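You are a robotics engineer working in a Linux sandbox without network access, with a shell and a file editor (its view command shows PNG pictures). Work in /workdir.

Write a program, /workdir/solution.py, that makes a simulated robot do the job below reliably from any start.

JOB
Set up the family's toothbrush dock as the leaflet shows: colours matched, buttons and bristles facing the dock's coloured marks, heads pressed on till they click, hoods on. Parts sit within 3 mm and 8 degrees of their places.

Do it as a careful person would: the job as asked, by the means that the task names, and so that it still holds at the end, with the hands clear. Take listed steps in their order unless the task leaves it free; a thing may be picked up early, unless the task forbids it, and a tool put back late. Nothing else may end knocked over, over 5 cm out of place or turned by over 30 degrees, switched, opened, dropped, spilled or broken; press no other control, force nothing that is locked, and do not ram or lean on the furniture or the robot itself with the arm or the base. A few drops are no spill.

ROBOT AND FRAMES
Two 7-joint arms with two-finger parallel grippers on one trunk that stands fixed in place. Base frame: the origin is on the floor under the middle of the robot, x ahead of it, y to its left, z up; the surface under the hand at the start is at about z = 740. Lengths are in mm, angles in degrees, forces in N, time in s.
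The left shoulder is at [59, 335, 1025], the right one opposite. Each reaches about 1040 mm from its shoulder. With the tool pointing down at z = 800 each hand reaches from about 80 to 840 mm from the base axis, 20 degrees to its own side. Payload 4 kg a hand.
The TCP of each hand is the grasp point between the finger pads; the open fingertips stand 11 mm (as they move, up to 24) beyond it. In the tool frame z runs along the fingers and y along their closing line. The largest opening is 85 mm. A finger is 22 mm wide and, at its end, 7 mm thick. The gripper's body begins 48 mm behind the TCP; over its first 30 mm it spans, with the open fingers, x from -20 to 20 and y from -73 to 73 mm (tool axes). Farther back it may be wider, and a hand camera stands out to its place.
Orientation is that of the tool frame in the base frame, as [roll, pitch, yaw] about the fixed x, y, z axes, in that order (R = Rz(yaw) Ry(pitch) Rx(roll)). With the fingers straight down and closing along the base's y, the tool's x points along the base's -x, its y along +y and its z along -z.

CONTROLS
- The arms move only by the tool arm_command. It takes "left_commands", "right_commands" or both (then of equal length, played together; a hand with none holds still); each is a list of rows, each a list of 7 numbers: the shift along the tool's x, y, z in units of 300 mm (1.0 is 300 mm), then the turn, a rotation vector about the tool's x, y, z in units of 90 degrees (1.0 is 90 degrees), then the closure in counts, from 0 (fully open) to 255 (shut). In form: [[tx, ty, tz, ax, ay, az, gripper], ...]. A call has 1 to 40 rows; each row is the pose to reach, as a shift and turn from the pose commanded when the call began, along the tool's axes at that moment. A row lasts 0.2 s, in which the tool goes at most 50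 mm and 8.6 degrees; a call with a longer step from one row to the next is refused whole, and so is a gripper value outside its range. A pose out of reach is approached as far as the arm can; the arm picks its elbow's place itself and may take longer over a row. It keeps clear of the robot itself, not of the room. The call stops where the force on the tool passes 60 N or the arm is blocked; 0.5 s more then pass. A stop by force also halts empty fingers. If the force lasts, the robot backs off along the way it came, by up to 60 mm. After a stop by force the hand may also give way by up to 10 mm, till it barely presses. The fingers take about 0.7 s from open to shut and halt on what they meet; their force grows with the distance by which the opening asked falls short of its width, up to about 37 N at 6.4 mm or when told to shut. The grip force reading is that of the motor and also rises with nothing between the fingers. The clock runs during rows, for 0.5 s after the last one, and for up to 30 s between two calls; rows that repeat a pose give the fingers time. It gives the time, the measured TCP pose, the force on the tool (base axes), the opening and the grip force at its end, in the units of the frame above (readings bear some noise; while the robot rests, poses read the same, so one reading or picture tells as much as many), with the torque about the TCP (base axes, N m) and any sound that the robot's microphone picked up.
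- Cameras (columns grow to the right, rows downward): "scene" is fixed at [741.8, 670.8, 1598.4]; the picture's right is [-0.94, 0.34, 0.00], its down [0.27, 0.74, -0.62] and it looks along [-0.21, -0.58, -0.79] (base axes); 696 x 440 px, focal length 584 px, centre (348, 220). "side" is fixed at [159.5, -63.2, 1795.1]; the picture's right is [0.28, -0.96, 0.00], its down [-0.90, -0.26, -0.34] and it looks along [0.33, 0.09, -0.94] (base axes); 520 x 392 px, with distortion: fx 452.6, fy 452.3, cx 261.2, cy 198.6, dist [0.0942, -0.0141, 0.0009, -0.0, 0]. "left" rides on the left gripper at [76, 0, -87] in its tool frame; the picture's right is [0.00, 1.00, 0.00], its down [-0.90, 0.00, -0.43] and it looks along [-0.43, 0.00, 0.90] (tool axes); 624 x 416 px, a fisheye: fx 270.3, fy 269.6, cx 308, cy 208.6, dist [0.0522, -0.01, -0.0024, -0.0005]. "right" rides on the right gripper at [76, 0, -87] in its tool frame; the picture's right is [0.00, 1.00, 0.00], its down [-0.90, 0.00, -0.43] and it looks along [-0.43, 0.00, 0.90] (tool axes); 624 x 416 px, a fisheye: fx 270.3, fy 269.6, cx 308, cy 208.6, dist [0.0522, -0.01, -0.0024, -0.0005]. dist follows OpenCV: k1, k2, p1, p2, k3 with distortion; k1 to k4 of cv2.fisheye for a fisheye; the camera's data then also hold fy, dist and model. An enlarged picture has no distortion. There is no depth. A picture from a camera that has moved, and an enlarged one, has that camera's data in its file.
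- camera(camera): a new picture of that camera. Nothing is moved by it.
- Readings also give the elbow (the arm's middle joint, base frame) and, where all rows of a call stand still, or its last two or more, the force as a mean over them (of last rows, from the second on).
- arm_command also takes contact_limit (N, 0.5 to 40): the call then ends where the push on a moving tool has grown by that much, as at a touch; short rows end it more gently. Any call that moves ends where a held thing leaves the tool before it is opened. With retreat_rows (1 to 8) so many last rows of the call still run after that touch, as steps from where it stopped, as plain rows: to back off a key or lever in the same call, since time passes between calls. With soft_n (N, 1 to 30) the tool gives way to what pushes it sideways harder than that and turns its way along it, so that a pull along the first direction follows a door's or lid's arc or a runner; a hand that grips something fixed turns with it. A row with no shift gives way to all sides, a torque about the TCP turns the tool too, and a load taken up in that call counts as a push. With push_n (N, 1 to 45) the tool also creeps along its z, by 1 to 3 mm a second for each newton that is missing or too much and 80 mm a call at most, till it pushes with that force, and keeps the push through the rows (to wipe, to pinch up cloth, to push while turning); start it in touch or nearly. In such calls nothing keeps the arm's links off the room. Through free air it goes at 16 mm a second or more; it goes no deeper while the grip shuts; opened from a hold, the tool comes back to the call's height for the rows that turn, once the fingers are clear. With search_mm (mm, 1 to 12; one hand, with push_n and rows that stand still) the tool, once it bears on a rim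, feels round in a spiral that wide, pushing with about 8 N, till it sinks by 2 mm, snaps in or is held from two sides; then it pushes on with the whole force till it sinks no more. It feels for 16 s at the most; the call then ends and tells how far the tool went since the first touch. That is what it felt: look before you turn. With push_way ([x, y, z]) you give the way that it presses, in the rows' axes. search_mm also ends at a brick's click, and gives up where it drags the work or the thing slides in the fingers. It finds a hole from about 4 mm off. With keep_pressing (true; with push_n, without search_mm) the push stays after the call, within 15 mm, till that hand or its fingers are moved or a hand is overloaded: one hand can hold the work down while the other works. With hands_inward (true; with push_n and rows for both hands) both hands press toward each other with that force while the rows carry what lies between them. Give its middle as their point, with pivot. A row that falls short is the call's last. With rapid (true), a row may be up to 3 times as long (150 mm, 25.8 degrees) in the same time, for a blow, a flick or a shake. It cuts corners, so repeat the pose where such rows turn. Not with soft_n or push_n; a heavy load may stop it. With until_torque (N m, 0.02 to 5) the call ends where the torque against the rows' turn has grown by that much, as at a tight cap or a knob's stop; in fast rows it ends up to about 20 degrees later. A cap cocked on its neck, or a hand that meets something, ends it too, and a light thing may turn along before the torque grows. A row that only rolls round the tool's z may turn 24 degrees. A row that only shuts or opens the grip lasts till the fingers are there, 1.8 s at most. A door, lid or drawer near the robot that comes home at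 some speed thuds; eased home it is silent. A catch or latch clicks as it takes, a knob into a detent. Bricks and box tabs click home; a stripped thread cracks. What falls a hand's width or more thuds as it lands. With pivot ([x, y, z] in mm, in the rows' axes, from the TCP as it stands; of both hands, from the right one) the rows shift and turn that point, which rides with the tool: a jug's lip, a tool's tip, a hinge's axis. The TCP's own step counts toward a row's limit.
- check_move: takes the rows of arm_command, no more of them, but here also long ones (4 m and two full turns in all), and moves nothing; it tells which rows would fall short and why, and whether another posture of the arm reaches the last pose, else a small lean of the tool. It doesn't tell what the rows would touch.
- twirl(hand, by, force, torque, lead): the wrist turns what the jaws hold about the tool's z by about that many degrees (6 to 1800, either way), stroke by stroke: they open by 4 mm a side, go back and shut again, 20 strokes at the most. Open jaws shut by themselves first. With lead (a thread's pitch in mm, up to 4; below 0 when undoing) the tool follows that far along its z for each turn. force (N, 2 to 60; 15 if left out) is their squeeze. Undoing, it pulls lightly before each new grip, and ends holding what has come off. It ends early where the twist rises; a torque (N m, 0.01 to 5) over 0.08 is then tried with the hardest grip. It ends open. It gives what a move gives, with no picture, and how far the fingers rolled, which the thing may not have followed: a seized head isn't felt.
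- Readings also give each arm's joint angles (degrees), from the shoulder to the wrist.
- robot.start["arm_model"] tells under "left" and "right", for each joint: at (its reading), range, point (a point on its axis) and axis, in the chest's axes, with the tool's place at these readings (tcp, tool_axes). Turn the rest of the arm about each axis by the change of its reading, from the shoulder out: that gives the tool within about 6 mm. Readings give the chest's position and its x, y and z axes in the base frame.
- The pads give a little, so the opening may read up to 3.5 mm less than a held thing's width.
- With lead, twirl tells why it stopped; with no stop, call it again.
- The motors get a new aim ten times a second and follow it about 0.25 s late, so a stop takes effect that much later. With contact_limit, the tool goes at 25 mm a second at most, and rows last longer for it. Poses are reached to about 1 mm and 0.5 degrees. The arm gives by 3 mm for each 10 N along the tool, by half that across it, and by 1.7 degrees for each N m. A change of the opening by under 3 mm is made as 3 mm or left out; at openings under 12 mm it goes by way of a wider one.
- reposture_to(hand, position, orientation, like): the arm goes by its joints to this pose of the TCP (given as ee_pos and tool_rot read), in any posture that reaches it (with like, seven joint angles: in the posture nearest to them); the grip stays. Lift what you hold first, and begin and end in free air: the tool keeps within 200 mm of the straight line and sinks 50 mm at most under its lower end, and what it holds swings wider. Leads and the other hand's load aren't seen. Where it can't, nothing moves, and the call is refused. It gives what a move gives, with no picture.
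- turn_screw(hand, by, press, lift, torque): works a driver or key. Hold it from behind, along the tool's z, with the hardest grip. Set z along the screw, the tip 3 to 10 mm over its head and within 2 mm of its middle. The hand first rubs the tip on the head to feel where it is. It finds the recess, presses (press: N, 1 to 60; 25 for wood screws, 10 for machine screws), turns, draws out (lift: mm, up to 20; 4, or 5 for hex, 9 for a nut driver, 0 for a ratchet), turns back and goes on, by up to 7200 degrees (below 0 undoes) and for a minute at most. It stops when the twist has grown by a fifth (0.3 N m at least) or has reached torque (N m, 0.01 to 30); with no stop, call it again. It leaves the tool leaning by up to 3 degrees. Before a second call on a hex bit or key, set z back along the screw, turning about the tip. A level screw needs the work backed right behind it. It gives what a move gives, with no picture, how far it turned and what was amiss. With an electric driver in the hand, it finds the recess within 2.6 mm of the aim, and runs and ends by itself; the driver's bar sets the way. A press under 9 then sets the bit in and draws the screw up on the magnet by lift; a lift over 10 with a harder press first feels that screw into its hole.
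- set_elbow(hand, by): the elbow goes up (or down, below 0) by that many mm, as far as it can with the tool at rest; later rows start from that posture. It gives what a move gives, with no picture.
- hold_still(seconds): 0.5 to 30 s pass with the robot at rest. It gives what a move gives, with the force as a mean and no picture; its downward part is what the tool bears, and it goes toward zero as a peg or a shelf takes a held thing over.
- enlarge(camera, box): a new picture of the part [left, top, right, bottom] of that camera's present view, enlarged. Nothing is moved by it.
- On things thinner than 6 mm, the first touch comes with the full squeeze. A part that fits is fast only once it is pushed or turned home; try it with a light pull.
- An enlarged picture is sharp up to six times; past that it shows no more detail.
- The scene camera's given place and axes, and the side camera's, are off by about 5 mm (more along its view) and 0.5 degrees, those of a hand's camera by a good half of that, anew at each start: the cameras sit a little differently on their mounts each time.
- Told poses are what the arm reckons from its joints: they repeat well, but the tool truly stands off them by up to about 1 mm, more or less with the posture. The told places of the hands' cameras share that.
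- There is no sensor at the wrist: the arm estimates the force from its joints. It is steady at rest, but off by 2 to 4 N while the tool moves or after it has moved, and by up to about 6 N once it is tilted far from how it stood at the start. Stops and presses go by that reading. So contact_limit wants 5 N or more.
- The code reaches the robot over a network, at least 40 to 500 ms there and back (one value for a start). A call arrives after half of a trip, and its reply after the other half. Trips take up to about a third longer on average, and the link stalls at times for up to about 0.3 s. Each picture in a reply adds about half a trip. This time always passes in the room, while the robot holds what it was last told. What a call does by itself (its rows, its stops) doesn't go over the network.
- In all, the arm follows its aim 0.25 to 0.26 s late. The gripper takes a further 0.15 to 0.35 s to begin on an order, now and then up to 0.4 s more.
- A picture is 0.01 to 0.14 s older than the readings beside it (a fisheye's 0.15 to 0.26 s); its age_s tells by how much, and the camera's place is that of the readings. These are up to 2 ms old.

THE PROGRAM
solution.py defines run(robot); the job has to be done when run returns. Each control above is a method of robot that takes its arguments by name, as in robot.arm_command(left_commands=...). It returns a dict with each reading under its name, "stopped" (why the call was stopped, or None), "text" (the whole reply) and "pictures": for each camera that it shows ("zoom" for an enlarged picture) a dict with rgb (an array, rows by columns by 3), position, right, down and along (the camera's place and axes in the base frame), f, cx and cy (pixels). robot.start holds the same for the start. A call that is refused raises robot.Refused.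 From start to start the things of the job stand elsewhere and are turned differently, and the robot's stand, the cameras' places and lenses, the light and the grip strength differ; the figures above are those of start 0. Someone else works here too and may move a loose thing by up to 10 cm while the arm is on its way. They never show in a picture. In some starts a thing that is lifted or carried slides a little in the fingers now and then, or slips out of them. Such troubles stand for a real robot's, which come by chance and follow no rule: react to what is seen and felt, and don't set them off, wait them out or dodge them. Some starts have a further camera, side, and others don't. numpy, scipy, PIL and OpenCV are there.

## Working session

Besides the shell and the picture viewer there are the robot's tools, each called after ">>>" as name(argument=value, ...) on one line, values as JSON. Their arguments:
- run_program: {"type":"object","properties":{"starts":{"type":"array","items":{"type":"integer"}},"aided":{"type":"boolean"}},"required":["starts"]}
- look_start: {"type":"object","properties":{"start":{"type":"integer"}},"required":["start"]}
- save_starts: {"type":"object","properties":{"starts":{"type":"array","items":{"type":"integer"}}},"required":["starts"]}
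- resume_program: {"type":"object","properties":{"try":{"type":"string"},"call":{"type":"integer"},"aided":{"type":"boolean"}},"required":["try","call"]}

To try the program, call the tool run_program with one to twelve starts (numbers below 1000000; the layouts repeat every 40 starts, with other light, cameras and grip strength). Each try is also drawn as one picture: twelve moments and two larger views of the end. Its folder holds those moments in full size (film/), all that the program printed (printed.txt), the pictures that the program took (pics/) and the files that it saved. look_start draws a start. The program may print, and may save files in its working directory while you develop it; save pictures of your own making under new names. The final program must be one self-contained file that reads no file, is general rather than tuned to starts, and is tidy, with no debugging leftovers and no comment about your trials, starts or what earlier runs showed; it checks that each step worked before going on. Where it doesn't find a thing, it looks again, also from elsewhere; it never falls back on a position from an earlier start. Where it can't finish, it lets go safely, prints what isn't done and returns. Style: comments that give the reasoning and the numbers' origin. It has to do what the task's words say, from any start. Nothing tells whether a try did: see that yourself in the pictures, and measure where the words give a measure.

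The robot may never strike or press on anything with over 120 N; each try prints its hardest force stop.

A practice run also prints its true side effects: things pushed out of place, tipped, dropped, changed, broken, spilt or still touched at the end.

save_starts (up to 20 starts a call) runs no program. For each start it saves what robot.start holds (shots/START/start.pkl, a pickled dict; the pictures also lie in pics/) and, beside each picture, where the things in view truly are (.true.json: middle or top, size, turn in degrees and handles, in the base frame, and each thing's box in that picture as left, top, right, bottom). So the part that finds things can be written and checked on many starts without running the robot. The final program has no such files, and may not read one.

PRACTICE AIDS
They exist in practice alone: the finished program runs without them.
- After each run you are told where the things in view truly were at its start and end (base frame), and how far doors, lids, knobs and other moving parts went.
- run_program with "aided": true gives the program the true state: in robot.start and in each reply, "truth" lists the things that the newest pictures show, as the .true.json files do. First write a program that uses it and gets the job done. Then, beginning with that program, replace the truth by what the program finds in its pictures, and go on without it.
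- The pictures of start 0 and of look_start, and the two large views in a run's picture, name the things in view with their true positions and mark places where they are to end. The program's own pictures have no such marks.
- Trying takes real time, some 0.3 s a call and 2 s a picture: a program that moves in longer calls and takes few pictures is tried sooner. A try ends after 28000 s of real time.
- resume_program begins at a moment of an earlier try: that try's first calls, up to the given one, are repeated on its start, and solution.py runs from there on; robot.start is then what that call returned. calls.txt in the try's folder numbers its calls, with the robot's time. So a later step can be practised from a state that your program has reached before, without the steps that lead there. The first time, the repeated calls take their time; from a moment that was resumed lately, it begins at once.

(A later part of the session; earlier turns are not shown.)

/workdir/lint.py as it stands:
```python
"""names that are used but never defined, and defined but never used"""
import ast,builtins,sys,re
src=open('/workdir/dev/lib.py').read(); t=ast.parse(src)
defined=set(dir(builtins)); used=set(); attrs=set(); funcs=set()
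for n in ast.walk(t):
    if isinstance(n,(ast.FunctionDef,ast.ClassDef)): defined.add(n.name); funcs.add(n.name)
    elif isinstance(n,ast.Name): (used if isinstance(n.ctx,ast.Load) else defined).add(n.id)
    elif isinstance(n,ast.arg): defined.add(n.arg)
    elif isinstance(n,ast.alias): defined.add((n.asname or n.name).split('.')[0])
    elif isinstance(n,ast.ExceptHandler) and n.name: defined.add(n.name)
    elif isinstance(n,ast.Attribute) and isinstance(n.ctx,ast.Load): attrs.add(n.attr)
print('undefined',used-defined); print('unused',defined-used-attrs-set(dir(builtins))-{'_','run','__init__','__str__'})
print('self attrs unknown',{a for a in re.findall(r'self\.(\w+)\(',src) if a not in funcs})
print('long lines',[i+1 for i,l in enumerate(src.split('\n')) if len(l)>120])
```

>>> run_program(starts=[49,53,46,42], aided=true)

```text
start 49: the program ran to its end; ended at 1361 s after 730 calls; force stops 0; side effects: none; picture: runs/029_start49/film.png
truly, at the start (base frame, mm): toothbrush dock middle [676.0, -58.0, 757.0], turned 90.0 degrees; rinsing beaker middle [629.0, -416.0, 780.0], turned 26.0 degrees; teal toothbrush handle middle [716.0, 202.0, 825.0], turned -47.0 degrees; teal collar ring middle [608.0, 101.0, 744.0], turned -18.0 degrees; bristle hood middle [390.0, -334.0, 754.0], turned -68.0 degrees; pink toothbrush handle middle [424.0, 281.0, 825.0], turned -105.0 degrees; pink collar ring middle [460.0, -248.0, 744.0], turned 42.0 degrees; bristle hood middle [549.0, -119.0, 754.0], turned -99.0 degrees; yellow toothbrush handle middle [556.0, 176.0, 825.0], turned -48.0 degrees; yellow collar ring middle [632.0, 391.0, 744.0], turned 166.0 degrees; bristle hood middle [430.0, -455.0, 754.0], turned -61.0 degrees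; red toothbrush handle middle [483.0, 117.0, 825.0], turned -73.0 degrees; red collar ring middle [522.0, -65.0, 744.0], turned -173.0 degrees; bristle hood middle [523.0, -25.0, 754.0], turned -129.0 degrees; toothbrush head middle [542.0, -251.0, 793.0], turned -99.0 degrees; toothbrush head middle [535.0, -300.0, 793.0], turned -99.0 degrees
truly, at the end (base frame, mm): toothbrush dock middle [676.0, -58.0, 757.0], turned 90.0 degrees; rinsing beaker middle [675.0, 60.0, 802.0], turned 11.0 degrees; teal toothbrush handle middle [677.0, -192.0, 833.0], turned 90.0 degrees; teal collar ring middle [677.0, -192.0, 893.0], turned -48.0 degrees; bristle hood middle [682.0, -192.0, 961.0], turned -89.0 degrees; pink toothbrush handle middle [677.0, -133.0, 833.0], turned 90.0 degrees; pink collar ring middle [677.0, -132.0, 893.0], turned -61.0 degrees; bristle hood middle [682.0, -73.0, 961.0], turned -89.0 degrees; yellow toothbrush handle middle [677.0, -73.0, 833.0], turned 92.0 degrees; yellow collar ring middle [677.0, -73.0, 893.0], turned 43.0 degrees; bristle hood middle [682.0, -132.0, 961.0], turned -89.0 degrees; red toothbrush handle middle [676.0, -12.0, 833.0], turned 94.0 degrees; red collar ring middle [677.0, -12.0, 893.0], turned 97.0 degrees; bristle hood middle [681.0, -12.0, 961.0], turned -91.0 degrees; toothbrush head middle [680.0, -192.0, 935.0], turned 90.0 degrees; toothbrush head middle [680.0, -133.0, 935.0], turned 91.0 degrees
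Setback: the yellow collar ring isn't where it was.
Setback: the yellow collar ring slipped out of the fingers.
The dock is set up.

start 53: the program ran to its end; ended at 1171 s after 672 calls; force stops 0; side effects: none; picture: runs/029_start53/film.png
truly, at the start (base frame, mm): toothbrush dock middle [781.0, 73.0, 757.0], turned 7.0 degrees; rinsing beaker middle [723.0, -360.0, 780.0], turned -116.0 degrees; teal toothbrush handle middle [740.0, 372.0, 825.0], turned -72.0 degrees; teal collar ring middle [410.0, 346.0, 744.0], turned 15.0 degrees; bristle hood middle [724.0, -124.0, 754.0], turned -103.0 degrees; pink toothbrush handle middle [473.0, 328.0, 825.0], turned -124.0 degrees; pink collar ring middle [639.0, -65.0, 744.0], turned 8.0 degrees; bristle hood middle [498.0, -35.0, 754.0], turned 156.0 degrees; yellow toothbrush handle middle [725.0, 246.0, 825.0], turned -52.0 degrees; yellow collar ring middle [519.0, 190.0, 744.0], turned -34.0 degrees; bristle hood middle [641.0, -106.0, 754.0], turned -70.0 degrees; red toothbrush handle middle [610.0, 339.0, 825.0], turned -87.0 degrees; red collar ring middle [563.0, 210.0, 744.0], turned 36.0 degrees; bristle hood middle [527.0, 5.0, 754.0], turned -173.0 degrees; toothbrush head middle [463.0, -194.0, 793.0], turned -102.0 degrees; toothbrush head middle [453.0, -242.0, 793.0], turned -102.0 degrees
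truly, at the end (base frame, mm): toothbrush dock middle [781.0, 73.0, 757.0], turned 7.0 degrees; rinsing beaker middle [897.0, 87.0, 802.0], turned -19.0 degrees; teal toothbrush handle middle [647.0, 58.0, 833.0], turned 6.0 degrees; teal collar ring middle [647.0, 57.0, 893.0], turned -114.0 degrees; bristle hood middle [826.0, 75.0, 961.0], turned -175.0 degrees; pink toothbrush handle middle [706.0, 65.0, 833.0], turned 6.0 degrees; pink collar ring middle [706.0, 65.0, 893.0], turned 44.0 degrees; bristle hood middle [707.0, 60.0, 961.0], turned -173.0 degrees; yellow toothbrush handle middle [766.0, 71.0, 833.0], turned 6.0 degrees; bristle hood middle [767.0, 67.0, 961.0], turned -173.0 degrees; red toothbrush handle middle [826.0, 79.0, 833.0], turned 7.0 degrees; red collar ring middle [825.0, 79.0, 893.0], turned 88.0 degrees; bristle hood middle [647.0, 53.0, 961.0], turned -175.0 degrees; toothbrush head middle [826.0, 76.0, 935.0], turned 5.0 degrees; toothbrush head middle [766.0, 69.0, 935.0], turned 7.0 degrees; toothbrush head middle [647.0, 55.0, 935.0], turned 6.0 degrees
The dock is set up.

start 46: the program ran to its end; ended at 1397 s after 677 calls; force stops 0; side effects: none; picture: runs/029_start46/film.png
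truly, at the start (base frame, mm): toothbrush dock middle [881.0, 132.0, 757.0], turned -12.0 degrees; rinsing beaker middle [638.0, -3.0, 780.0], turned 167.0 degrees; teal toothbrush handle middle [760.0, 392.0, 825.0], turned -90.0 degrees; teal collar ring middle [654.0, 297.0, 744.0], turned 104.0 degrees; bristle hood middle [524.0, 155.0, 754.0], turned -127.0 degrees; pink toothbrush handle middle [640.0, 525.0, 825.0], turned -156.0 degrees; pink collar ring middle [467.0, 286.0, 744.0], turned 162.0 degrees; bristle hood middle [528.0, -15.0, 754.0], turned -113.0 degrees; yellow toothbrush handle middle [647.0, 352.0, 825.0], turned -6.0 degrees; yellow collar ring middle [612.0, 449.0, 744.0], turned 93.0 degrees; bristle hood middle [512.0, 207.0, 754.0], turned 37.0 degrees; red toothbrush handle middle [480.0, 371.0, 825.0], turned -138.0 degrees; red collar ring middle [696.0, 282.0, 744.0], turned -143.0 degrees; bristle hood middle [637.0, -255.0, 754.0], turned -28.0 degrees; toothbrush head middle [539.0, -107.0, 793.0], turned -93.0 degrees; toothbrush head middle [536.0, -157.0, 793.0], turned -93.0 degrees
truly, at the end (base frame, mm): toothbrush dock middle [881.0, 132.0, 757.0], turned -12.0 degrees; rinsing beaker middle [996.0, 107.0, 802.0], turned -116.0 degrees; teal toothbrush handle middle [749.0, 160.0, 833.0], turned -12.0 degrees; teal collar ring middle [749.0, 160.0, 893.0], turned 31.0 degrees; bristle hood middle [865.0, 130.0, 961.0], turned 166.0 degrees; pink toothbrush handle middle [808.0, 147.0, 833.0], turned -13.0 degrees; pink collar ring middle [808.0, 147.0, 893.0], turned 74.0 degrees; bristle hood middle [924.0, 118.0, 961.0], turned -14.0 degrees; yellow toothbrush handle middle [866.0, 135.0, 833.0], turned -13.0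 degrees; yellow collar ring middle [866.0, 135.0, 893.0], turned 140.0 degrees; bristle hood middle [806.0, 143.0, 961.0], turned -11.0 degrees; red toothbrush handle middle [925.0, 122.0, 833.0], turned -12.0 degrees; red collar ring middle [925.0, 122.0, 893.0], turned -110.0 degrees; bristle hood middle [748.0, 156.0, 961.0], turned -11.0 degrees; toothbrush head middle [749.0, 158.0, 935.0], turned -12.0 degrees; toothbrush head middle [807.0, 144.0, 935.0], turned -12.0 degrees
The dock is set up.

start 42: the program ran to its end; ended at 1169 s after 681 calls; force stops 0; side effects: none; picture: runs/029_start42/film.png
truly, at the start (base frame, mm): toothbrush dock middle [631.0, -14.0, 757.0], turned -83.0 degrees; rinsing beaker middle [637.0, -401.0, 780.0], turned -147.0 degrees; teal toothbrush handle middle [690.0, 324.0, 825.0], turned -105.0 degrees; teal collar ring middle [533.0, -85.0, 744.0], turned -49.0 degrees; bristle hood middle [535.0, 126.0, 754.0], turned -39.0 degrees; pink toothbrush handle middle [481.0, 346.0, 825.0], turned -126.0 degrees; pink collar ring middle [779.0, 119.0, 744.0], turned -23.0 degrees; bristle hood middle [490.0, -449.0, 754.0], turned -67.0 degrees; yellow toothbrush handle middle [759.0, 235.0, 825.0], turned -39.0 degrees; yellow collar ring middle [763.0, 69.0, 744.0], turned -87.0 degrees; bristle hood middle [546.0, -468.0, 754.0], turned 154.0 degrees; red toothbrush handle middle [547.0, 273.0, 825.0], turned -101.0 degrees; red collar ring middle [508.0, 202.0, 744.0], turned -111.0 degrees; bristle hood middle [498.0, -43.0, 754.0], turned -49.0 degrees; toothbrush head middle [507.0, -237.0, 793.0], turned -80.0 degrees; toothbrush head middle [516.0, -287.0, 793.0], turned -80.0 degrees
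truly, at the end (base frame, mm): toothbrush dock middle [631.0, -14.0, 757.0], turned -83.0 degrees; rinsing beaker middle [644.0, -130.0, 802.0], turned 130.0 degrees; teal toothbrush handle middle [616.0, 120.0, 833.0], turned -82.0 degrees; teal collar ring middle [616.0, 121.0, 893.0], turned -116.0 degrees; bristle hood middle [632.0, -60.0, 961.0], turned -83.0 degrees; pink toothbrush handle middle [623.0, 61.0, 833.0], turned -84.0 degrees; pink collar ring middle [623.0, 62.0, 893.0], turned -88.0 degrees; bristle hood middle [611.0, 119.0, 961.0], turned -84.0 degrees; yellow toothbrush handle middle [630.0, 1.0, 833.0], turned -83.0 degrees; yellow collar ring middle [630.0, 1.0, 893.0], turned -141.0 degrees; bristle hood middle [618.0, 61.0, 961.0], turned 97.0 degrees; red toothbrush handle middle [637.0, -59.0, 833.0], turned -83.0 degrees; red collar ring middle [637.0, -59.0, 893.0], turned -74.0 degrees; bristle hood middle [625.0, 0.0, 961.0], turned -82.0 degrees; toothbrush head middle [620.0, 61.0, 935.0], turned -84.0 degrees; toothbrush head middle [613.0, 120.0, 935.0], turned -85.0 degrees
Setback: the teal collar ring slipped out of the fingers.
The dock is set up.
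```

```bash
cd /workdir && ./sm 029_start49 029_start53 029_start46 029_start42 2>&1 | cut -c1-200 | head -70; ls runs/029_start49 | head -20
```

```text
== 029_start49
!! SLID red handle by [ 1.4 1.2 -2.5] tool [ 0.7 -0.8 2.9] t0 #101
!! SLID yellow handle by [ 1.3 -0. -2.5] tool [-0.2 0.3 2.8] t1 #133
!! SLID pink handle by [ 1.3 1.7 -1.3] tool [-0.5 1.7 1.8] t0 #171
 TURN pink handle -75 by -3.8 #187
 SETDOWN (431 24 740 y15 l0) #219
!! the yellow collar ring isn't where it was #286
 suspects [(0.84, [566, 410, 740])]
 FOUND yellow collar ring (565.7 409.9 740.6 y2.4 l0)
!! the yellow collar ring slipped out of the fingers #369
 suspects [(0.7, [667, 131, 740]), (0.4, [530, -235, 756])]
 FOUND yellow collar ring (667.1 131.5 741.1 y2 l0)
END calls 730
END calls 730 real 1211
== 029_start53
END calls 672
END calls 672 real 1079
== 029_start46
!! no place to look from #41
!! no place to look from #47
!! no way round the walls #81
 SETDOWN (629 0 740 y-75 l0) #90
 SETDOWN (584 69 740 y-90 l0) #167
END calls 677
END calls 677 real 1276
== 029_start42
!! SLID red handle by [ 0.5 -0.1 -2.2] tool [ 0.1 -0.2 2.3] t0 #128
!! the teal collar ring slipped out of the fingers #283
 suspects [(0.7, [575, -9, 740])]
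 FOUND teal collar ring (575.7 -9.3 740.8 y2.9 l0)
 DRAG teal collar ring n64 [575.7 -9.4 744.7] [16.8 17.3 8. ] #301
 suspects [(0.81, [455, -135, 740])]
 FOUND teal collar ring (455.4 -135 740.9 y4.2 l0)
!! SLID head by [ 0.6 -0.1 -2.6] tool [-1.4 0.6 2.2] t0 #464
!! SLID hood by [-0.9 0.1 2.3] tool [ 0. -0.4 -2.4] t1 #606
END calls 681
END calls 681 real 1091
calls.txt
f001_0.jpg
f002_0.jpg
f003_0.jpg
f004_0.jpg
f005_0.jpg
f006_0.jpg
f007_0.jpg
f008_0.jpg
f009_0.jpg
f010_0.jpg
f011_0.jpg
f012_0.jpg
f013_0.jpg
f014_0.jpg
f015_0.jpg
f016_0.jpg
f017_0.jpg
f018_0.jpg
f018_1.jpg
```

View /workdir/runs/029_start49/film.png

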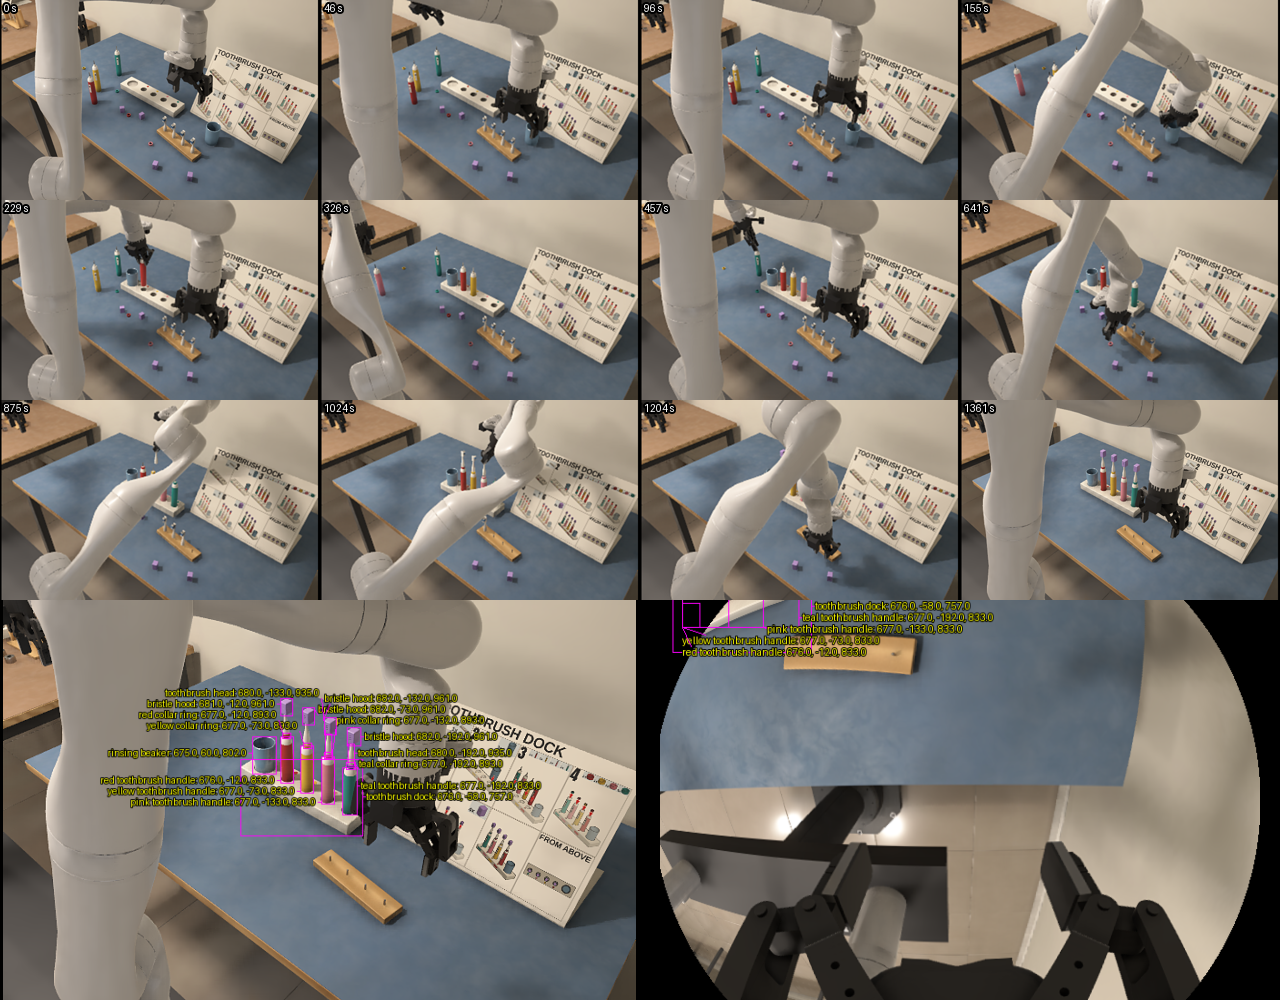

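```bash
cd /workdir && mkdir -p bak && cp -r dev/src bak/src_029 && python3 build.py && python3 lint.py && wc -l dev/src/*.py && cat build.py && cat dev/src/00_head.py dev/src/10_shapes.py
```

```text
undefined set()
unused set()
self attrs unknown set()
long lines []
   102 dev/src/00_head.py
   132 dev/src/10_shapes.py
   358 dev/src/20_vision.py
   146 dev/src/30_survey.py
   212 dev/src/40_arm.py
   391 dev/src/50_plan.py
   899 dev/src/60_job.py
  2240 total
"""build.py [debug files...] [stateNNNN.pkl to resume from]"""
import sys,glob
src=''.join(open(f).read() for f in sorted(glob.glob('/workdir/dev/src/*.py')))
extra=''.join('\n\n'+(f'_RESUME = {open(f,"rb").read()!r}\n' if f.endswith('.pkl') else open(f).read()) for f in sys.argv[1:])
open('/workdir/solution.py','w').write(src.rstrip('\n')+'\n'+extra)
open('/workdir/dev/lib.py','w').write(src)
"""Sets up the toothbrush dock in the leaflet's order: beaker, handles, collar rings, heads, hoods.

All lengths are mm and all angles degrees. Poses are 4 x 4 matrices in the base frame.
"""
import collections
import contextlib
import copy
import functools
import itertools

import cv2
import numpy as np
from scipy import ndimage, optimize
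from scipy.spatial import ConvexHull
from scipy.spatial.transform import Rotation

# ---------------------------------------------------------------------------------------------
# Poses
# ---------------------------------------------------------------------------------------------

UP = np.array([0.0, 0.0, 1.0])


def pose(position=(0, 0, 0), axes=np.eye(3)):
    T = np.eye(4)
    T[:3, :3], T[:3, 3] = axes, position
    return T


def spin(vector):
    return Rotation.from_rotvec(vector, degrees=True).as_matrix()


def spin_vector(axes):
    return Rotation.from_matrix(axes).as_rotvec(degrees=True)


def upright(position, yaw=0.0):
    return pose(position, spin([0, 0, yaw]))


def shifted(T, by):
    return pose(T[:3, 3] + by, T[:3, :3])


def turned(T, angles, pivot=None, axis=UP):
    """T turned by each of the angles about an axis through `pivot`, or through its origin."""
    pivot = T[:3, 3] if pivot is None else pivot
    return [pose(pivot, spin(angle * axis)) @ shifted(T, -pivot) for angle in angles]


def inverse(T):
    return pose(-T[:3, :3].T @ T[:3, 3], T[:3, :3].T)


def apply(T, points):
    return np.asarray(points, float) @ T[:3, :3].T + T[:3, 3]


def bearing_of(vector):
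    return np.degrees(np.arctan2(vector[1], vector[0]))


def yaw_of(T):
    return bearing_of(T[:, 0])


def lean_of(T):
    return np.degrees(np.arccos(np.clip(T[2, 2], -1, 1)))


def wrap(angle, period=360.0):
    return (angle + period / 2) % period - period / 2


def unit(vector):
    return vector / np.maximum(np.linalg.norm(vector, axis=-1, keepdims=True), 1e-9)


def gap(A, B):
    """Distance and angle between two poses."""
    return np.linalg.norm(A[:3, 3] - B[:3, 3]), np.linalg.norm(spin_vector(A[:3, :3].T @ B[:3, :3]))


def between(A, B, share):
    turn = spin(share * spin_vector(A[:3, :3].T @ B[:3, :3]))
    return pose(A[:3, 3] + share * (B[:3, 3] - A[:3, 3]), A[:3, :3] @ turn)


def grid_of(*lines):
    return [np.array(point, float) for point in itertools.product(*lines)]


def on_axis(T, *heights):
    return apply(T, np.outer(heights, UP))


def tool_axes(azimuth, tilt):
    """Fingers closing level, the camera's side facing `azimuth`; `tilt` swings the tips that way."""
    return spin([0, 0, azimuth]) @ spin([0, -tilt, 0]) @ np.diag([1.0, -1.0, -1.0])


# ---------------------------------------------------------------------------------------------
# Shapes. A shape is a list of convex pieces. Its origin is the middle of its foot, z is up and
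# its front (marks, button, bristles) faces -y. Sizes are measured from enlarged pictures.
# ---------------------------------------------------------------------------------------------


class Piece:
    """A convex solid or, with `facing`, a flat mark that shows from that side only."""

    def __init__(self, corners, paint, facing=None):
        self.corners, self.paint, self.facing = np.asarray(corners, float), paint, facing
        if facing is None:
            self.planes = np.unique(ConvexHull(self.corners).equations.round(5), axis=0)

    def surface(self, spacing):
        """Points all over it, at most `spacing` apart."""
        points = []
        for corners in self.corners[ConvexHull(self.corners).simplices]:
            n = int(np.linalg.norm(corners - np.roll(corners, 1, axis=0), axis=1).max() / spacing) + 1
            mix = np.array([(i, j, n - i - j) for i in range(n + 1) for j in range(n + 1 - i)]) / n
            points.append(mix @ corners)
        return np.vstack(points)

    def skin(self):
        """Enough points to draw it by. A fisheye bends long edges, so their ends alone won't do."""
        return self.surface(25) if np.ptp(self.corners, axis=0).max() > 90 else self.corners

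    def entry(self, eye, points, grow):
        """Share of the way from `eye` to each point at which that ray enters; inf if it misses."""
        room = grow - self.planes[:, 3] - self.planes[:, :3] @ eye
        rate = (points - eye) @ self.planes[:, :3].T
        share = room / np.where(np.abs(rate) < 1e-9, 1e-9, rate)
        enter = np.where(rate < 0, share, -np.inf).max(axis=1)
        leave = np.where(rate < 0, np.inf, share).min(axis=1)
        return np.where((enter < leave) & (leave > 0), enter, np.inf)


def circle(radius, centre=(0, 0, 0), corners=32):
    a = np.linspace(0, 2 * np.pi, corners, endpoint=False)
    return np.stack([radius * np.cos(a), radius * np.sin(a), 0 * a], axis=1) + centre


def lathe(paint, *profile):
    """A turned piece from (radius, height) pairs."""
    return Piece(np.vstack([circle(r, (0, 0, z)) for r, z in profile]), paint)


def block(paint, low, high, rounding=0.0):
    low, high = np.add(low, rounding), np.subtract(high, rounding)
    ways = np.array([w for w in itertools.product((0, 1), repeat=3) if any(w)], float)
    corners = [np.where(np.array(side) > 0, high, low) + rounding * unit(ways) * side
               for side in itertools.product((-1, 1), repeat=3)]
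    return Piece(np.unique(np.vstack(corners), axis=0), paint)


def disc(paint, radius, centre, facing=UP):
    rim = circle(radius) if facing[2] else circle(radius)[:, [0, 2, 1]]
    return Piece(rim + centre, paint, np.array(facing, float))


def moved(shape, T):
    return [Piece(apply(T, p.corners), p.paint, None if p.facing is None else T[:3, :3] @ p.facing)
            for p in shape]


def solids(shape):
    return [p for p in shape if p.facing is None]


TABLE_Z = 740.0
COLOURS = ("teal", "pink", "yellow", "red")
SOCKETS_X = (-135.0, -75.0, -15.0, 45.0)
WELL_X = 118.0
PEGS_X = (-75.0, -25.0, 25.0, 75.0)
FRONT = (0, -1, 0)

DOCK = ([block("white", (-165, -40, 0), (165, 40, 34), 3), disc(None, 26.2, (WELL_X, 0, 32))]
        + [disc(None, 14.2, (x, 0, 32)) for x in SOCKETS_X]
        + [disc(None, 5.5, (x, -28, 34)) for x in SOCKETS_X])
RACK = [block("wood", (-100, -23, 0), (100, 23, 16), 1.5)]
# The leaflet is a board that leans back over its base plate; its origin is under the front edge.
LEAFLET = [Piece([(x, y, z) for x in (-216, 216)
                  for y, z in ((0, 0), (205, 0), (150, 268), (165, 262))], "white")]
BEAKER = [lathe("beaker", (22.5, 0), (24, 2), (28.15, 79.3), (27.65, 80)), disc(None, 25, (0, 0, 80))]
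HEAD = [lathe("white", (7, 0), (7, 14), (3.5, 35.7)), lathe("white", (3.5, 35.7), (3.1, 52)),
        block("white", (-6, -2.2, 50), (6, 2.9, 74), 2.1),
        block("white", (-4.6, -12.3, 52), (4.6, -1, 71.7), 0.8)]
HEAD += [Piece([(x + side, y, 71.8) for side in (-0.45, 0.45) for y in (-12, -2.6)], "dark", UP)
         for x in (-1.72, 1.72)]  # the gaps between the tufts
HOOD = [block("purple", (-8.75, -10.25, 0), (8.75, 10.25, 28), 2),
        Piece([(x, y, 0) for x in (-7.25, 7.25) for y in (-8.25, 8.25)], None, -UP)]
PANEL = [Piece([(x, -12.85, z) for x in (-4.5, 4.5) for z in (70, 110)], "white", np.array(FRONT)),
         disc("dark", 3.6, (0, -14, 100.6), FRONT)]
# Creases in a handle's top. Seen from the hand that holds it, they tell which way it leans.
CREASES = [disc(None, r, (0, 0, z)) for r, z in ((8.8, 139.8), (4.8, 147.8), (1.1, 168.8))]


def handle_shape(colour):
    return [lathe(colour, (12, 0), (13.55, 2), (13.55, 100), (12.8, 124.5)),
            lathe("white", (12.8, 124.5), (11.8, 134.8), (8.8, 139.8)),
            lathe("white", (4.8, 139.8), (4.8, 147.8), (3.8, 148.8)),
            lathe("steel", (2, 148.8), (2, 166.7), (1, 168.8))]


def ring_shape(colour):
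    return [lathe(colour, (8.4, 0), (8.65, 0.3), (8.65, 7.5), (8.15, 8)), disc(None, 5.2, (0, 0, 7.3))]


def fingertip_z(opening):
    """How far the tips stand beyond the TCP: each finger swings on a link of 57 mm."""
    return 11 + np.sqrt(57.15 ** 2 - (opening / 2 - 5.3) ** 2) - 43.4


def finger_shape(opening):
    """Both fingers with their linkages, in the tool frame."""
    tip, inner = fingertip_z(opening), opening / 2
    pad = [(11, inner, tip), (11, inner + 7, tip), (11, inner, tip - 38), (11, inner + 7, tip - 38)]
    back = [(7.5, inner + 7, tip - 2), (7.5, inner + 13, tip - 14), (7.5, inner + 7, tip - 38),
            (7.5, inner + 14, tip - 38)]
    link = [(13.5, inner, tip - 38), (13.5, inner + 17, tip - 36), (20, 6, -58), (20, 52 + inner / 2, -52),
            (20, 6, -80), (20, 52 + inner / 2, -80)]
    return [Piece([(sx * x, side * y, z) for x, y, z in corners for sx in (-1, 1)], "black")
            for corners in (pad, back, link) for side in (-1, 1)]


# Palm, cable box, camera, camera bracket and wrist, in the tool frame.
HAND_BODY = [block("black", (-20, -30, -80), (20, 30, -48)), lathe("black", (39, -72), (46, -150)),
             block("black", (-54, -27, -112), (-28, 27, -62)), block("black", (40, -24, -128), (102, 24, -74)),
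             block("white", (30, -50, -178), (82, 50, -112)), lathe("white", (48, -150), (50, -350))]
```

```bash
cd /workdir && cat dev/src/20_vision.py
```

```text
# ---------------------------------------------------------------------------------------------
# Pictures, and fitting a shape's outline to their edges
# ---------------------------------------------------------------------------------------------

# A paint's tint is (log red/green, log blue/green) less the table's, which takes out both the
# exposure and the camera's colour cast.
TINTS = {"white": (0.19, -0.22), "wood": (0.37, -0.52), "purple": (0.33, 0.18), "teal": (-0.6, -0.2),
         "pink": (0.6, -0.04), "yellow": (0.35, -0.95), "red": (1.15, -0.15)}


def tint_of(rgb):
    light = np.log(np.asarray(rgb, np.float32) + 4)
    return np.stack([light[..., 0] - light[..., 1], light[..., 2] - light[..., 1]], axis=-1)


def sample(image, pixels):
    """The image at any array of (column, row) places; 0 outside it."""
    flat = np.float32(pixels).reshape(-1, 2)
    padded = np.vstack([flat, np.zeros((-len(flat) % 1024, 2), np.float32)]).reshape(-1, 1024, 2)
    values = cv2.remap(image, padded, None, cv2.INTER_LINEAR).reshape((-1,) + image.shape[2:])
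    return values[:len(flat)].reshape(np.shape(pixels)[:-1] + image.shape[2:])


def told_pose(picture):
    axes = np.array([picture["right"], picture["down"], picture["along"]]).T
    return pose(picture["position"], Rotation.from_matrix(axes).as_matrix())


class Eye:
    """What is learnt about one hand camera in the course of the job."""

    def __init__(self):
        self.mount = np.eye(4)  # the true camera in the frame of the told one
        self.table_tint = np.zeros(2)


class View:
    """One picture. `blockers` are (shape, pose) pairs that may hide things: the fingers, say."""

    def __init__(self, picture, eye, blockers=()):
        self.rgb, self.eye, self.blockers = np.asarray(picture["rgb"]), eye, list(blockers)
        self.told = told_pose(picture)
        self.focal = np.array([picture["f"], picture.get("fy", picture["f"])])
        self.centre = np.array([picture["cx"], picture["cy"]]) - 0.5
        self.bend = picture["dist"] if picture.get("model") == "fisheye" else None
        self.memo = {}

    @property
    def pose(self):
        return self.told @ self.eye.mount

    @property
    def tool(self):
        return self.told @ inverse(CAMERA)

    def screened(self, blockers):
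        """The same picture with more things that hide parts of it."""
        view = copy.copy(self)
        view.blockers = self.blockers + blockers
        view.memo = {key: value for key, value in self.memo.items() if key != "open"}
        return view

    def pixels(self, points, camera=None):
        seen = apply(inverse(self.pose if camera is None else camera), points)
        if self.bend is None:
            return seen[..., :2] / np.maximum(seen[..., 2:], 1.0) * self.focal + self.centre
        off = np.maximum(np.linalg.norm(seen[..., :2], axis=-1, keepdims=True), 1e-9)
        angle = np.minimum(np.arctan2(off, seen[..., 2:]), 1.6)
        bent = angle * np.polyval([*self.bend[::-1], 1.0], angle ** 2)
        return seen[..., :2] / off * bent * self.focal + self.centre

    def covers(self, pixels, border=3):
        return ((pixels > border) & (pixels < np.array(self.rgb.shape[1::-1]) - 1 - border)).all(-1)

    def scale(self, point):
        """Pixels to the millimetre at that point."""
        return self.focal[0] / np.linalg.norm(point - self.pose[:3, 3])

    def hidden(self, points, blockers=()):
        result = np.zeros(len(points), bool)
        for shape, T in [*self.blockers, *blockers]:
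            back = inverse(T)
            eye, local = apply(back, self.pose[:3, 3]), apply(back, points)
            for piece in solids(shape):
                result |= piece.entry(eye, local, 0.5) < 1
        return result

    def paint_at(self, paint, points, blockers):
        """How much of that paint shows at the points; None if over half of them are out of sight."""
        pixels = self.pixels(points)
        seen = (sample(self.open_pixels(), pixels) > 0.99) & ~self.hidden(points, blockers)
        return sample(self.likeness(paint), pixels[seen]).mean() if seen.mean() > 0.5 else None

    def smooth(self, blur):
        return cv2.GaussianBlur(np.float32(self.rgb), (0, 0), blur)

    def slopes(self, blur):
        """Gradients across and down of each channel, in units of the picture's own grain."""
        key = "slopes", round(blur * 2)
        if key not in self.memo:
            image = np.sqrt(self.smooth(key[1] / 2) + 20)  # evens out light and shade
            both = [cv2.Sobel(image, cv2.CV_32F, *way) / 8 for way in ((1, 0), (0, 1))]
            grain = np.median(np.linalg.norm(np.dstack(both)[::4, ::4], axis=2)) + 0.02 / blur
            self.memo[key] = [g / grain for g in both]
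        return self.memo[key]

    def likeness(self, paint):
        """How much each pixel looks like that paint, or like the "table", from 0 to 1."""
        if paint not in self.memo:
            image = self.smooth(np.clip(self.focal[0] / 700, 0.6, 2.5))
            tint = tint_of(image) - np.float32(self.eye.table_tint)
            if paint == "table":
                like = np.exp(-0.5 * (tint ** 2).sum(-1) / 0.1 ** 2)
            else:
                # Blur mixes a small thing with the table, so any tint on the way to the paint counts.
                full = np.linalg.norm(TINTS[paint])
                along = np.maximum(tint @ np.float32(unit(np.array(TINTS[paint]))), 0)
                aside = ((tint ** 2).sum(-1) - along ** 2) / (0.035 + 0.18 * along) ** 2
                like = np.interp(along / full, (0.15, 0.6, 1.5, 2.1), (0, 1, 1, 0)) * np.exp(-0.5 * aside)
            self.memo[paint] = np.float32(like * np.clip(image.max(-1) / 15 - 1, 0, 1))  # black has no tint
        return self.memo[paint]

    def shade(self):
        """Log brightness in green against the surroundings."""
        if "shade" not in self.memo:
            green = np.ascontiguousarray(self.rgb[..., 1])
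            self.memo["shade"] = np.log((green + np.float32(4)) / (cv2.medianBlur(green, 61) + np.float32(4)))
        return self.memo["shade"]

    def open_pixels(self):
        """1 where the picture shows the room, 0 on the fingers and at a fisheye's dim rim."""
        if "open" not in self.memo:
            mask = np.zeros(self.rgb.shape[:2], np.uint8)
            radius = 1.1 * self.focal[0] if self.bend is not None else 2000
            cv2.circle(mask, np.int32(self.centre), int(radius), 1, -1)
            for shape, T in self.blockers:
                for piece in solids(shape):
                    corners = np.int32(np.clip(self.pixels(apply(T, piece.skin)), -3000, 3000))
                    cv2.fillConvexPoly(mask, cv2.convexHull(corners), 0)
            self.memo["open"] = np.float32(cv2.erode(mask, np.ones((9, 9), np.uint8)))
        return self.memo["open"]


class Outline:
    """The points of a shape's outline that a view shows, with their outward normals there."""

    def __init__(self, shape, T, view, blockers=(), count=260):
        seen_from = inverse(view.pose) @ T
        eye = inverse(seen_from)[:3, 3]
        loops = []
        for piece in shape:
            corners = apply(seen_from, piece.corners)
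            shows = piece.facing is None or piece.facing @ unit(eye - piece.corners.mean(0)) > 0.12
            if shows and corners[:, 2].min() > 5:
                flat = np.float32(corners[:, :2] / corners[:, 2:])
                order = cv2.convexHull(flat, returnPoints=False)[:, 0]
                order = np.append(order, order[0])
                run = np.append(0, np.cumsum(np.linalg.norm(np.diff(flat[order], axis=0), axis=1)))
                loops.append((piece, piece.corners[order], run))
        length = min(sum(run[-1] for *_, run in loops), 2000 / view.focal[0])  # what a picture holds
        spacing = max(length / count, 1.5 / view.focal[0])
        points, ways, paints = [np.zeros((0, 3))], [np.zeros((0, 3))], []
        for piece, corners, run in loops:
            at = np.arange(spacing / 2, run[-1], spacing)
            side = np.searchsorted(run, at) - 1
            way = corners[side + 1] - corners[side]
            on = corners[side] + way * ((at - run[side]) / np.diff(run)[side])[:, None]
            # A point shows no edge if another piece hides it, or if one of its own paint lies next
            # behind it. Marks lie on the first piece.
            keep, nearest = np.ones(len(on), bool), np.full(len(on), np.inf)
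            for other in solids(shape)[piece.facing is not None:]:
                if other is not piece:
                    share = other.entry(eye, on, -0.05)
                    keep = np.where(share < nearest, (share > 0.999) & (other.paint != piece.paint), keep)
                    nearest = np.minimum(share, nearest)
            points.append(on[keep])
            ways.append(unit(way[keep]))
            paints += [piece.paint] * keep.sum()
        points, ways = np.vstack(points), np.vstack(ways)
        pixels = view.pixels(apply(T, points))
        along = unit(view.pixels(apply(T, points + 0.1 * ways)) - pixels)
        keep = view.covers(pixels) & ~view.hidden(apply(T, points), blockers)
        self.points, self.pixels = points[keep], pixels[keep]
        self.normals = np.stack([along[keep, 1], -along[keep, 0]], axis=1)
        self.paints = np.array(paints, object)[keep]
        self.scale = view.scale(apply(T, self.points.mean(0)) if keep.any() else T[:3, 3])
        self.pitch = spacing * view.focal[0] / self.scale  # mm from one point to the next

    def edges(self, view, reach):
        """For each point: how far out (pixels) the best edge within `reach` lies, and its merit."""
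        steps = np.linspace(-reach, reach, 25)
        places = self.pixels[:, None] + steps[:, None] * self.normals[:, None]
        dx, dy = (sample(g, places) for g in view.slopes(np.clip(reach / 6, 1, 4)))
        nx, ny = self.normals[:, 0, None, None], self.normals[:, 1, None, None]
        across, along = (np.linalg.norm(g, axis=2) for g in (dx * nx + dy * ny, dy * nx - dx * ny))
        before, here, after = across[:, :-2], across[:, 1:-1], across[:, 2:]
        strength = np.maximum(here - 1.5 * along[:, 1:-1] - 1, 0) * (here > before) * (here >= after)
        merit = strength / (strength + 3)
        best = np.argmax(np.sqrt(strength) * merit * np.exp(-(steps[1:-1] / reach) ** 2), axis=1)
        a, b, c, merit = (v[np.arange(len(best)), best] for v in (before, here, after, merit))
        between_steps = np.clip(0.5 * (c - a) / np.maximum(2 * b - a - c, 1e-6), -0.5, 0.5)
        return steps[best + 1] + between_steps * (steps[1] - steps[0]), merit

    def scores(self, view, shifts, coarse):
        """The merit of this outline for each row of pixel shifts, from edges and from paint."""
        places = self.pixels + shifts
        blur = np.clip(0.7 * coarse * self.scale, 1, 6)
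        dx, dy = (sample(g, places) for g in view.slopes(blur))
        nx, ny = self.normals[:, :1], self.normals[:, 1:]
        across, along = (np.linalg.norm(g, axis=2) for g in (dx * nx + dy * ny, dy * nx - dx * ny))
        strength = np.maximum(across - 1.5 * along - 1, 0)
        total = strength / (strength + 8)
        for paint in set(self.paints) & set(TINTS):
            mine = self.paints == paint
            step = self.normals[mine] * 1.5 * blur
            inner, outer = (sample(view.likeness(paint), places[:, mine] + s) for s in (-step, step))
            total[:, mine] += 0.5 * (inner - outer)
        return total.sum(axis=1)


def nudge(change):
    return pose(change[:3], spin(change[3:]))


def search(shape, guesses, views, reach, blockers=(), plane=np.eye(3)[:2]):
    """The best of the guessed poses, each shifted by up to `reach` along the rows of `plane`."""
    step = max(reach / 20, 0.4)
    grid = np.array(list(itertools.product(np.arange(-reach, reach + step / 2, step), repeat=len(plane))))
    best_score, best = -np.inf, None
    for T in guesses:
        score = -1e-6 * np.abs(grid).sum(axis=1)  # where nothing shows, the guess stands
        for view in views:
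            line = Outline(shape, T, view, blockers, count=120)
            if len(line.points):
                points = apply(T, line.points)
                rates = np.array([view.pixels(points + way) - line.pixels for way in plane])
                merits = line.scores(view, np.einsum("ga,anp->gnp", grid, rates), step)
                score += line.pitch * (merits - 0.15 * len(points))  # 0.15 a point comes by chance
        if score.max() > best_score:
            best_score, best = score.max(), shifted(T, grid[score.argmax()] @ plane)
    return best


class Fit(collections.namedtuple("Fit", "pose support length")):
    """`support` is the share of the outline's visible `length` that lies on edges."""

    @property
    def evidence(self):
        """For comparing poses that show more or less of a thing. A wrong pose has a support near 0.4."""
        return self.length * (self.support - 0.4)


def likeliest(fits):
    return max(fits, key=lambda result: result.evidence)


def fit(shape, guess, views, spread, blockers=(), start=None, frame=None, reach=2.0):
    """Draws the shape's outline onto the edges that the views show.

    The pose is expected within `spread` (three shifts, three turns) of `guess`, along and about the
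    axes of `frame`. The fit begins at `start`, with edges up to `reach` away.
    """
    frame = guess if frame is None else frame
    local, spread, change = inverse(frame) @ guess, np.array(spread, float), np.zeros(6)
    if start is not None:
        first = inverse(frame) @ start @ inverse(local)
        change[:] = [*first[:3, 3], *spin_vector(first[:3, :3])]

    def placed(values):
        return frame @ nudge(values) @ local

    for band in reach, 0.7 * reach, 0.5 * reach, 0.8, 0.6, 0.5:
        rates, misses, weights, limits, length = [], [], [], [], 0.0
        for view in views:
            line = Outline(shape, placed(change), view, blockers)
            if len(line.points) < 12:
                continue
            window = max(band * line.scale, 2.5)
            miss, merit = line.edges(view, window)
            moves = [view.pixels(apply(placed(change + 0.01 * way), line.points)) - line.pixels
                     for way in np.eye(6)]
            rates.append(np.einsum("knp,np->nk", np.array(moves), line.normals) / 0.01)
            misses.append(miss)
            # Neighbouring points err alike, so a view counts as 25 readings good to 0.1 mm.
            weights.append(merit * 25 / len(miss) / max(0.1 * line.scale, 0.4) ** 2)
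            limits.append(np.stack([np.full(len(miss), window), merit], axis=1))
            length += line.pitch * len(miss)
        if not rates:
            return Fit(placed(change), 0.0, 0.0)
        rates, misses, weights = np.vstack(rates), np.hstack(misses), np.hstack(weights)
        window, merit = np.vstack(limits).T
        step = np.zeros(6)
        for tight in 1.5, 1.0, 0.7, 0.6:
            trust = weights * np.maximum(1 - ((misses - rates @ step) / (tight * window)) ** 2, 0) ** 2
            step = np.linalg.solve(rates.T @ (rates * trust[:, None]) + np.diag(spread ** -2),
                                   rates.T @ (trust * misses) - change / spread ** 2)
        change += step
    return Fit(placed(change), np.mean((np.abs(misses - rates @ step) < 0.6 * window) & (merit > 0.4)), length)


def solve_mount(guess, doubt, views):
    """The dock's pose and a camera's mount from views of the dock with the hand turned several ways.
    The dock is expected within `doubt` of `guess`, or of that turned round. None if too few views show it."""
    choices = []
    for T in turned(guess, (0, 180)):
        fits = [fit(DOCK, search(DOCK, turned(T, (-2, 0, 2)), [view], 16), [view], (9, 9, 9, 2, 2, 3), reach=5)
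                for view in views]
        choices.append((T, [(view, result.pose) for view, result in zip(views, fits) if result.support > 0.75]))
    guess, sightings = max(choices, key=lambda choice: len(choice[1]))
    if len(sightings) < (1 if doubt < 2 else 2):
        return None
    corners = grid_of((-160, -50, 50, 160), (-35, 35), [34])
    spread = (doubt, doubt, 0.5, 0.1, 0.1, doubt / 3, 3, 3, 5, 0.35, 0.35, 0.35)  # a mount is worst along the view

    def misses(change):
        points = apply(guess @ nudge(change[:6]), corners)
        off = [(view.pixels(points, view.told @ nudge(change[6:])) - view.pixels(apply(T, corners)))
               / view.scale(T[:3, 3]) for view, T in sightings]
        return np.append(np.ravel(off) / 0.15, change / spread)  # a corner is seen to about 0.15 mm

    change = optimize.least_squares(misses, np.zeros(12)).x
    return guess @ nudge(change[:6]), nudge(change[6:])


def panel_yaw(colour, T, view, blockers):
    """The yaw of the handle at T from its white panel, or None if the view doesn't show it."""
    turns = np.arange(0, 360, 3.0)
    outward = np.array([spin([0, 0, a]) @ FRONT for a in turns])

    def painted(heights):
        points = apply(T, 13.7 * outward[:, None] + np.outer(heights, UP)).reshape(-1, 3)
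        like = sample(view.likeness(colour), view.pixels(points))
        return np.where(view.hidden(points, blockers), 0.5, like).reshape(len(turns), -1).mean(axis=1)

    # A highlight runs the whole length of the body, while the panel has paint above and below it.
    bare = painted([55, 60, 65, 115, 119]) - painted([73, 79, 84, 90, 94, 107])
    towards = unit((apply(inverse(T), view.pose[:3, 3]) * (1, 1, 0)))
    score = ndimage.uniform_filter1d(bare * (outward @ towards > 0.2), 13, mode="wrap")  # 39 degrees wide
    return turns[score.argmax()] if score.max() > 0.35 else None


def looks_hollow(view, middle):
    """Whether the hood round this upright pose has its open end up."""
    inside, rim = (sample(view.smooth(1), view.pixels(apply(middle, grid_of(range(-5, 6, 2), ys, [14])))).sum(-1)
                   for ys in (range(-6, 7, 2), (-9, 9)))
    # Its inside is a fifth as bright as its rim; a shadow on a flat top leaves two thirds.
    return np.percentile(inside, 25) < 0.45 * np.median(rim)


def carve(views, paint, place, reach):
    """The largest lump of points near a place that have that paint in every view that shows them."""
    line = np.arange(-reach, reach, 2.0)
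    points = np.stack(np.meshgrid(place[0] + line, place[1] + line, np.arange(TABLE_Z + 1, place[2] + 45, 2)), -1)
    shown, painted = (np.array([sample(image_of(view), view.pixels(points)) > least for view in views])
                      for image_of, least in ((View.open_pixels, 0.99), (lambda view: view.likeness(paint), 0.35)))
    labels, count = ndimage.label((shown.sum(axis=0) > 1) & (painted | ~shown).all(axis=0))
    return points[labels == (np.bincount(labels[labels > 0]).argmax() if count else -1)]
```

```bash
cd /workdir && cat dev/src/30_survey.py
```

```text
# ---------------------------------------------------------------------------------------------
# Finding things: wide pictures are laid onto level planes over the table. What really lies in a
# plane falls on the same cells from every viewpoint, and the median over the views keeps it.
# ---------------------------------------------------------------------------------------------

CELL = 3.0
GRID = np.stack(np.meshgrid(np.arange(200, 1200, CELL), np.arange(-750, 750, CELL), indexing="ij"), axis=-1)


def footprint(T, half_x, half_y):
    """The cells within a rectangle that is centred on pose T."""
    local = (GRID - T[:2, 3]) @ T[:2, :2]
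    return (np.abs(local[..., 0]) < half_x) & (np.abs(local[..., 1]) < half_y)


def near(T, radius):
    return np.linalg.norm(GRID - T[:2, 3], axis=-1) < radius


def stencil(reach, yaw=0.0):
    """Local x and y of the cells round a point, for a thing turned by `yaw`."""
    line = np.arange(-(reach // CELL), reach // CELL + 1) * CELL
    local = np.stack(np.meshgrid(line, line, indexing="ij"), axis=-1) @ spin([0, 0, yaw])[:2, :2]
    return local[..., 0], local[..., 1]


def mean_over(chart, cells):
    return cv2.filter2D(chart, -1, np.float32(cells / cells.sum()), borderType=cv2.BORDER_CONSTANT)


def peaks(score, count, apart, least):
    """Up to `count` places of the highest scores, as upright poses on the table."""
    score, found = score.copy(), []
    while len(found) < count and score.max() > least:
        found.append(upright([*GRID[np.unravel_index(score.argmax(), score.shape)], TABLE_Z]))
        score[near(found[-1], apart)] = -1
    return found


def best_turn(score_at, turns, least):
    """The pose of the highest score over all places and turns; None if it is under `least`."""
    best = None
    for yaw in turns:
        score = score_at(yaw)
        if score.max() > least:
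            least, best = score.max(), peaks(score, 1, 0, least)[0] @ upright((0, 0, 0), yaw)
    return best


class Survey:
    def __init__(self, views, floor=TABLE_Z):
        """`floor` is the height that the planes count from, for all cells or for each."""
        self.views, self.planes, self.charts = list(views), {}, {}
        self.floor = np.broadcast_to(floor, GRID.shape[:2])
        stack = self.layers(lambda view: view.likeness("table"), 0)
        self.bare = np.float32(np.nan_to_num(stack).max(axis=0))  # some view shows the table there

    def layers(self, image_of, height):
        """Each view's image on the plane at that height over the table; nan where it shows none."""
        if height not in self.planes:
            points = np.dstack([GRID, self.floor + height])
            self.planes[height] = [np.float32(view.pixels(points)) for view in self.views]
        return np.array([np.where(sample(view.open_pixels(), at) > 0.99, sample(image_of(view), at), np.nan)
                         for view, at in zip(self.views, self.planes[height])])

    def median(self, image_of, height):
        stack = np.sort(self.layers(image_of, height), axis=0)
        count = np.isfinite(stack).sum(axis=0, keepdims=True)
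        middle = [np.take_along_axis(stack, i, 0)[0] for i in (np.maximum(count - 1, 0) // 2, count // 2)]
        return np.float32(np.nan_to_num(np.mean(middle, axis=0)))

    def paint(self, paint, height):
        """Pink and red differ in little but lightness, so they are charted together."""
        names = ("pink", "red") if paint in ("pink", "red") else (paint,)
        if (names, height) not in self.charts:
            self.charts[names, height] = self.median(
                lambda view: np.max([view.likeness(name) for name in names], axis=0), height)
        return self.charts[names, height]

    def lightness(self, T, height):
        weight = self.paint("red", height) * near(T, 12) + 1e-9
        return np.sum(weight * self.median(View.shade, height)) / weight.sum()

    def table(self):
        """The cells within the table's outline."""
        _, labels = cv2.connectedComponents(np.uint8(ndimage.binary_opening(self.bare > 0.5, iterations=3)))
        largest = np.bincount(labels[labels > 0]).argmax()
        outline = cv2.convexHull(cv2.findNonZero(np.uint8(labels == largest)))
        return cv2.fillConvexPoly(np.zeros(labels.shape, np.uint8), outline, 1) > 0

    def slab(self, paint, height, half_x, half_y):
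        """A rectangle of that paint with table all round it; its yaw is known but for a half turn."""
        chart = self.paint(paint, height)

        def score_at(yaw):
            x, y = stencil(half_x + 30, yaw)
            out = np.maximum(np.abs(x) - half_x, np.abs(y) - half_y)
            return mean_over(chart, out < 0) * (1 - mean_over(chart, (out > 3) & (out < 18))) \
                * mean_over(self.bare, (out > 10) & (out < 28))

        return best_turn(score_at, np.arange(0, 180, 2.0), 0.25)

    def leaflet(self):
        """The one patch of that size where no view shows the table, with table before and beside it."""

        def score_at(yaw):
            x, y = stencil(290, yaw)
            under = (np.abs(x) < 212) & (y > 0) & (y < 110)
            before = (np.abs(x) < 212) & (y < 0) & (y > -25)
            beside = (np.abs(x) > 216) & (np.abs(x) < 245) & (y > -25) & (y < 60)
            return (1 - mean_over(self.bare, under)) ** 2 * mean_over(self.bare, before) \
                * mean_over(self.bare, beside)

        return best_turn(score_at, np.arange(-150, -29, 2.0), 0.3)  # it faces the robot

    def posts(self, paint, count, free):
        """Standing handles: the paint shows at every height over one spot."""
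        charts = [self.paint(paint, height) for height in (20, 50, 80, 112)]
        chart, r = np.float32(np.mean(charts, axis=0)), np.hypot(*stencil(30))
        score = mean_over(chart, r < 12) - 0.7 * mean_over(chart, (r > 15) & (r < 27))
        return peaks(score * free, count, 35, 0.2)

    def spots(self, paint, height, radius, count, free):
        """Small things: a patch of the paint with none round it."""
        chart, r = self.paint(paint, height), np.hypot(*stencil(radius + 14))
        score = mean_over(chart, r < radius) - mean_over(chart, (r > radius + 5) & (r < radius + 11))
        return peaks(score * free, count, 2.5 * radius, 0.1)

    def patches(self, paint, height, free):
        """Things that lie any way round: the middle and the area of each patch of that paint."""
        if paint in TINTS:
            chart = self.paint(paint, height)
        else:  # a thing with the table's tint shows by its lights and shades
            chart = self.median(lambda view: np.minimum(3 * np.abs(view.shade()), 1), height)
        labels, count = ndimage.label((ndimage.gaussian_filter(chart, 1) > 0.25) & free)
        return [(np.average(GRID[cells], 0, chart[cells] + 1e-6), chart[cells].sum() * CELL ** 2)
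                for cells in (labels == label + 1 for label in range(count))]

    def cups(self, count, free):
        """The beaker has the table's tint, but its rim is light round a dark inside."""
        shade, r = self.median(View.shade, 80), np.hypot(*stencil(45))
        shade = np.clip(shade, -0.6, 0.25)
        score = mean_over(shade, np.abs(r - 26.5) < 2.2) - mean_over(shade, r < 22)
        return peaks(score * mean_over(self.paint("table", 80), r < 34) * free, count, 50, 0.06)
```

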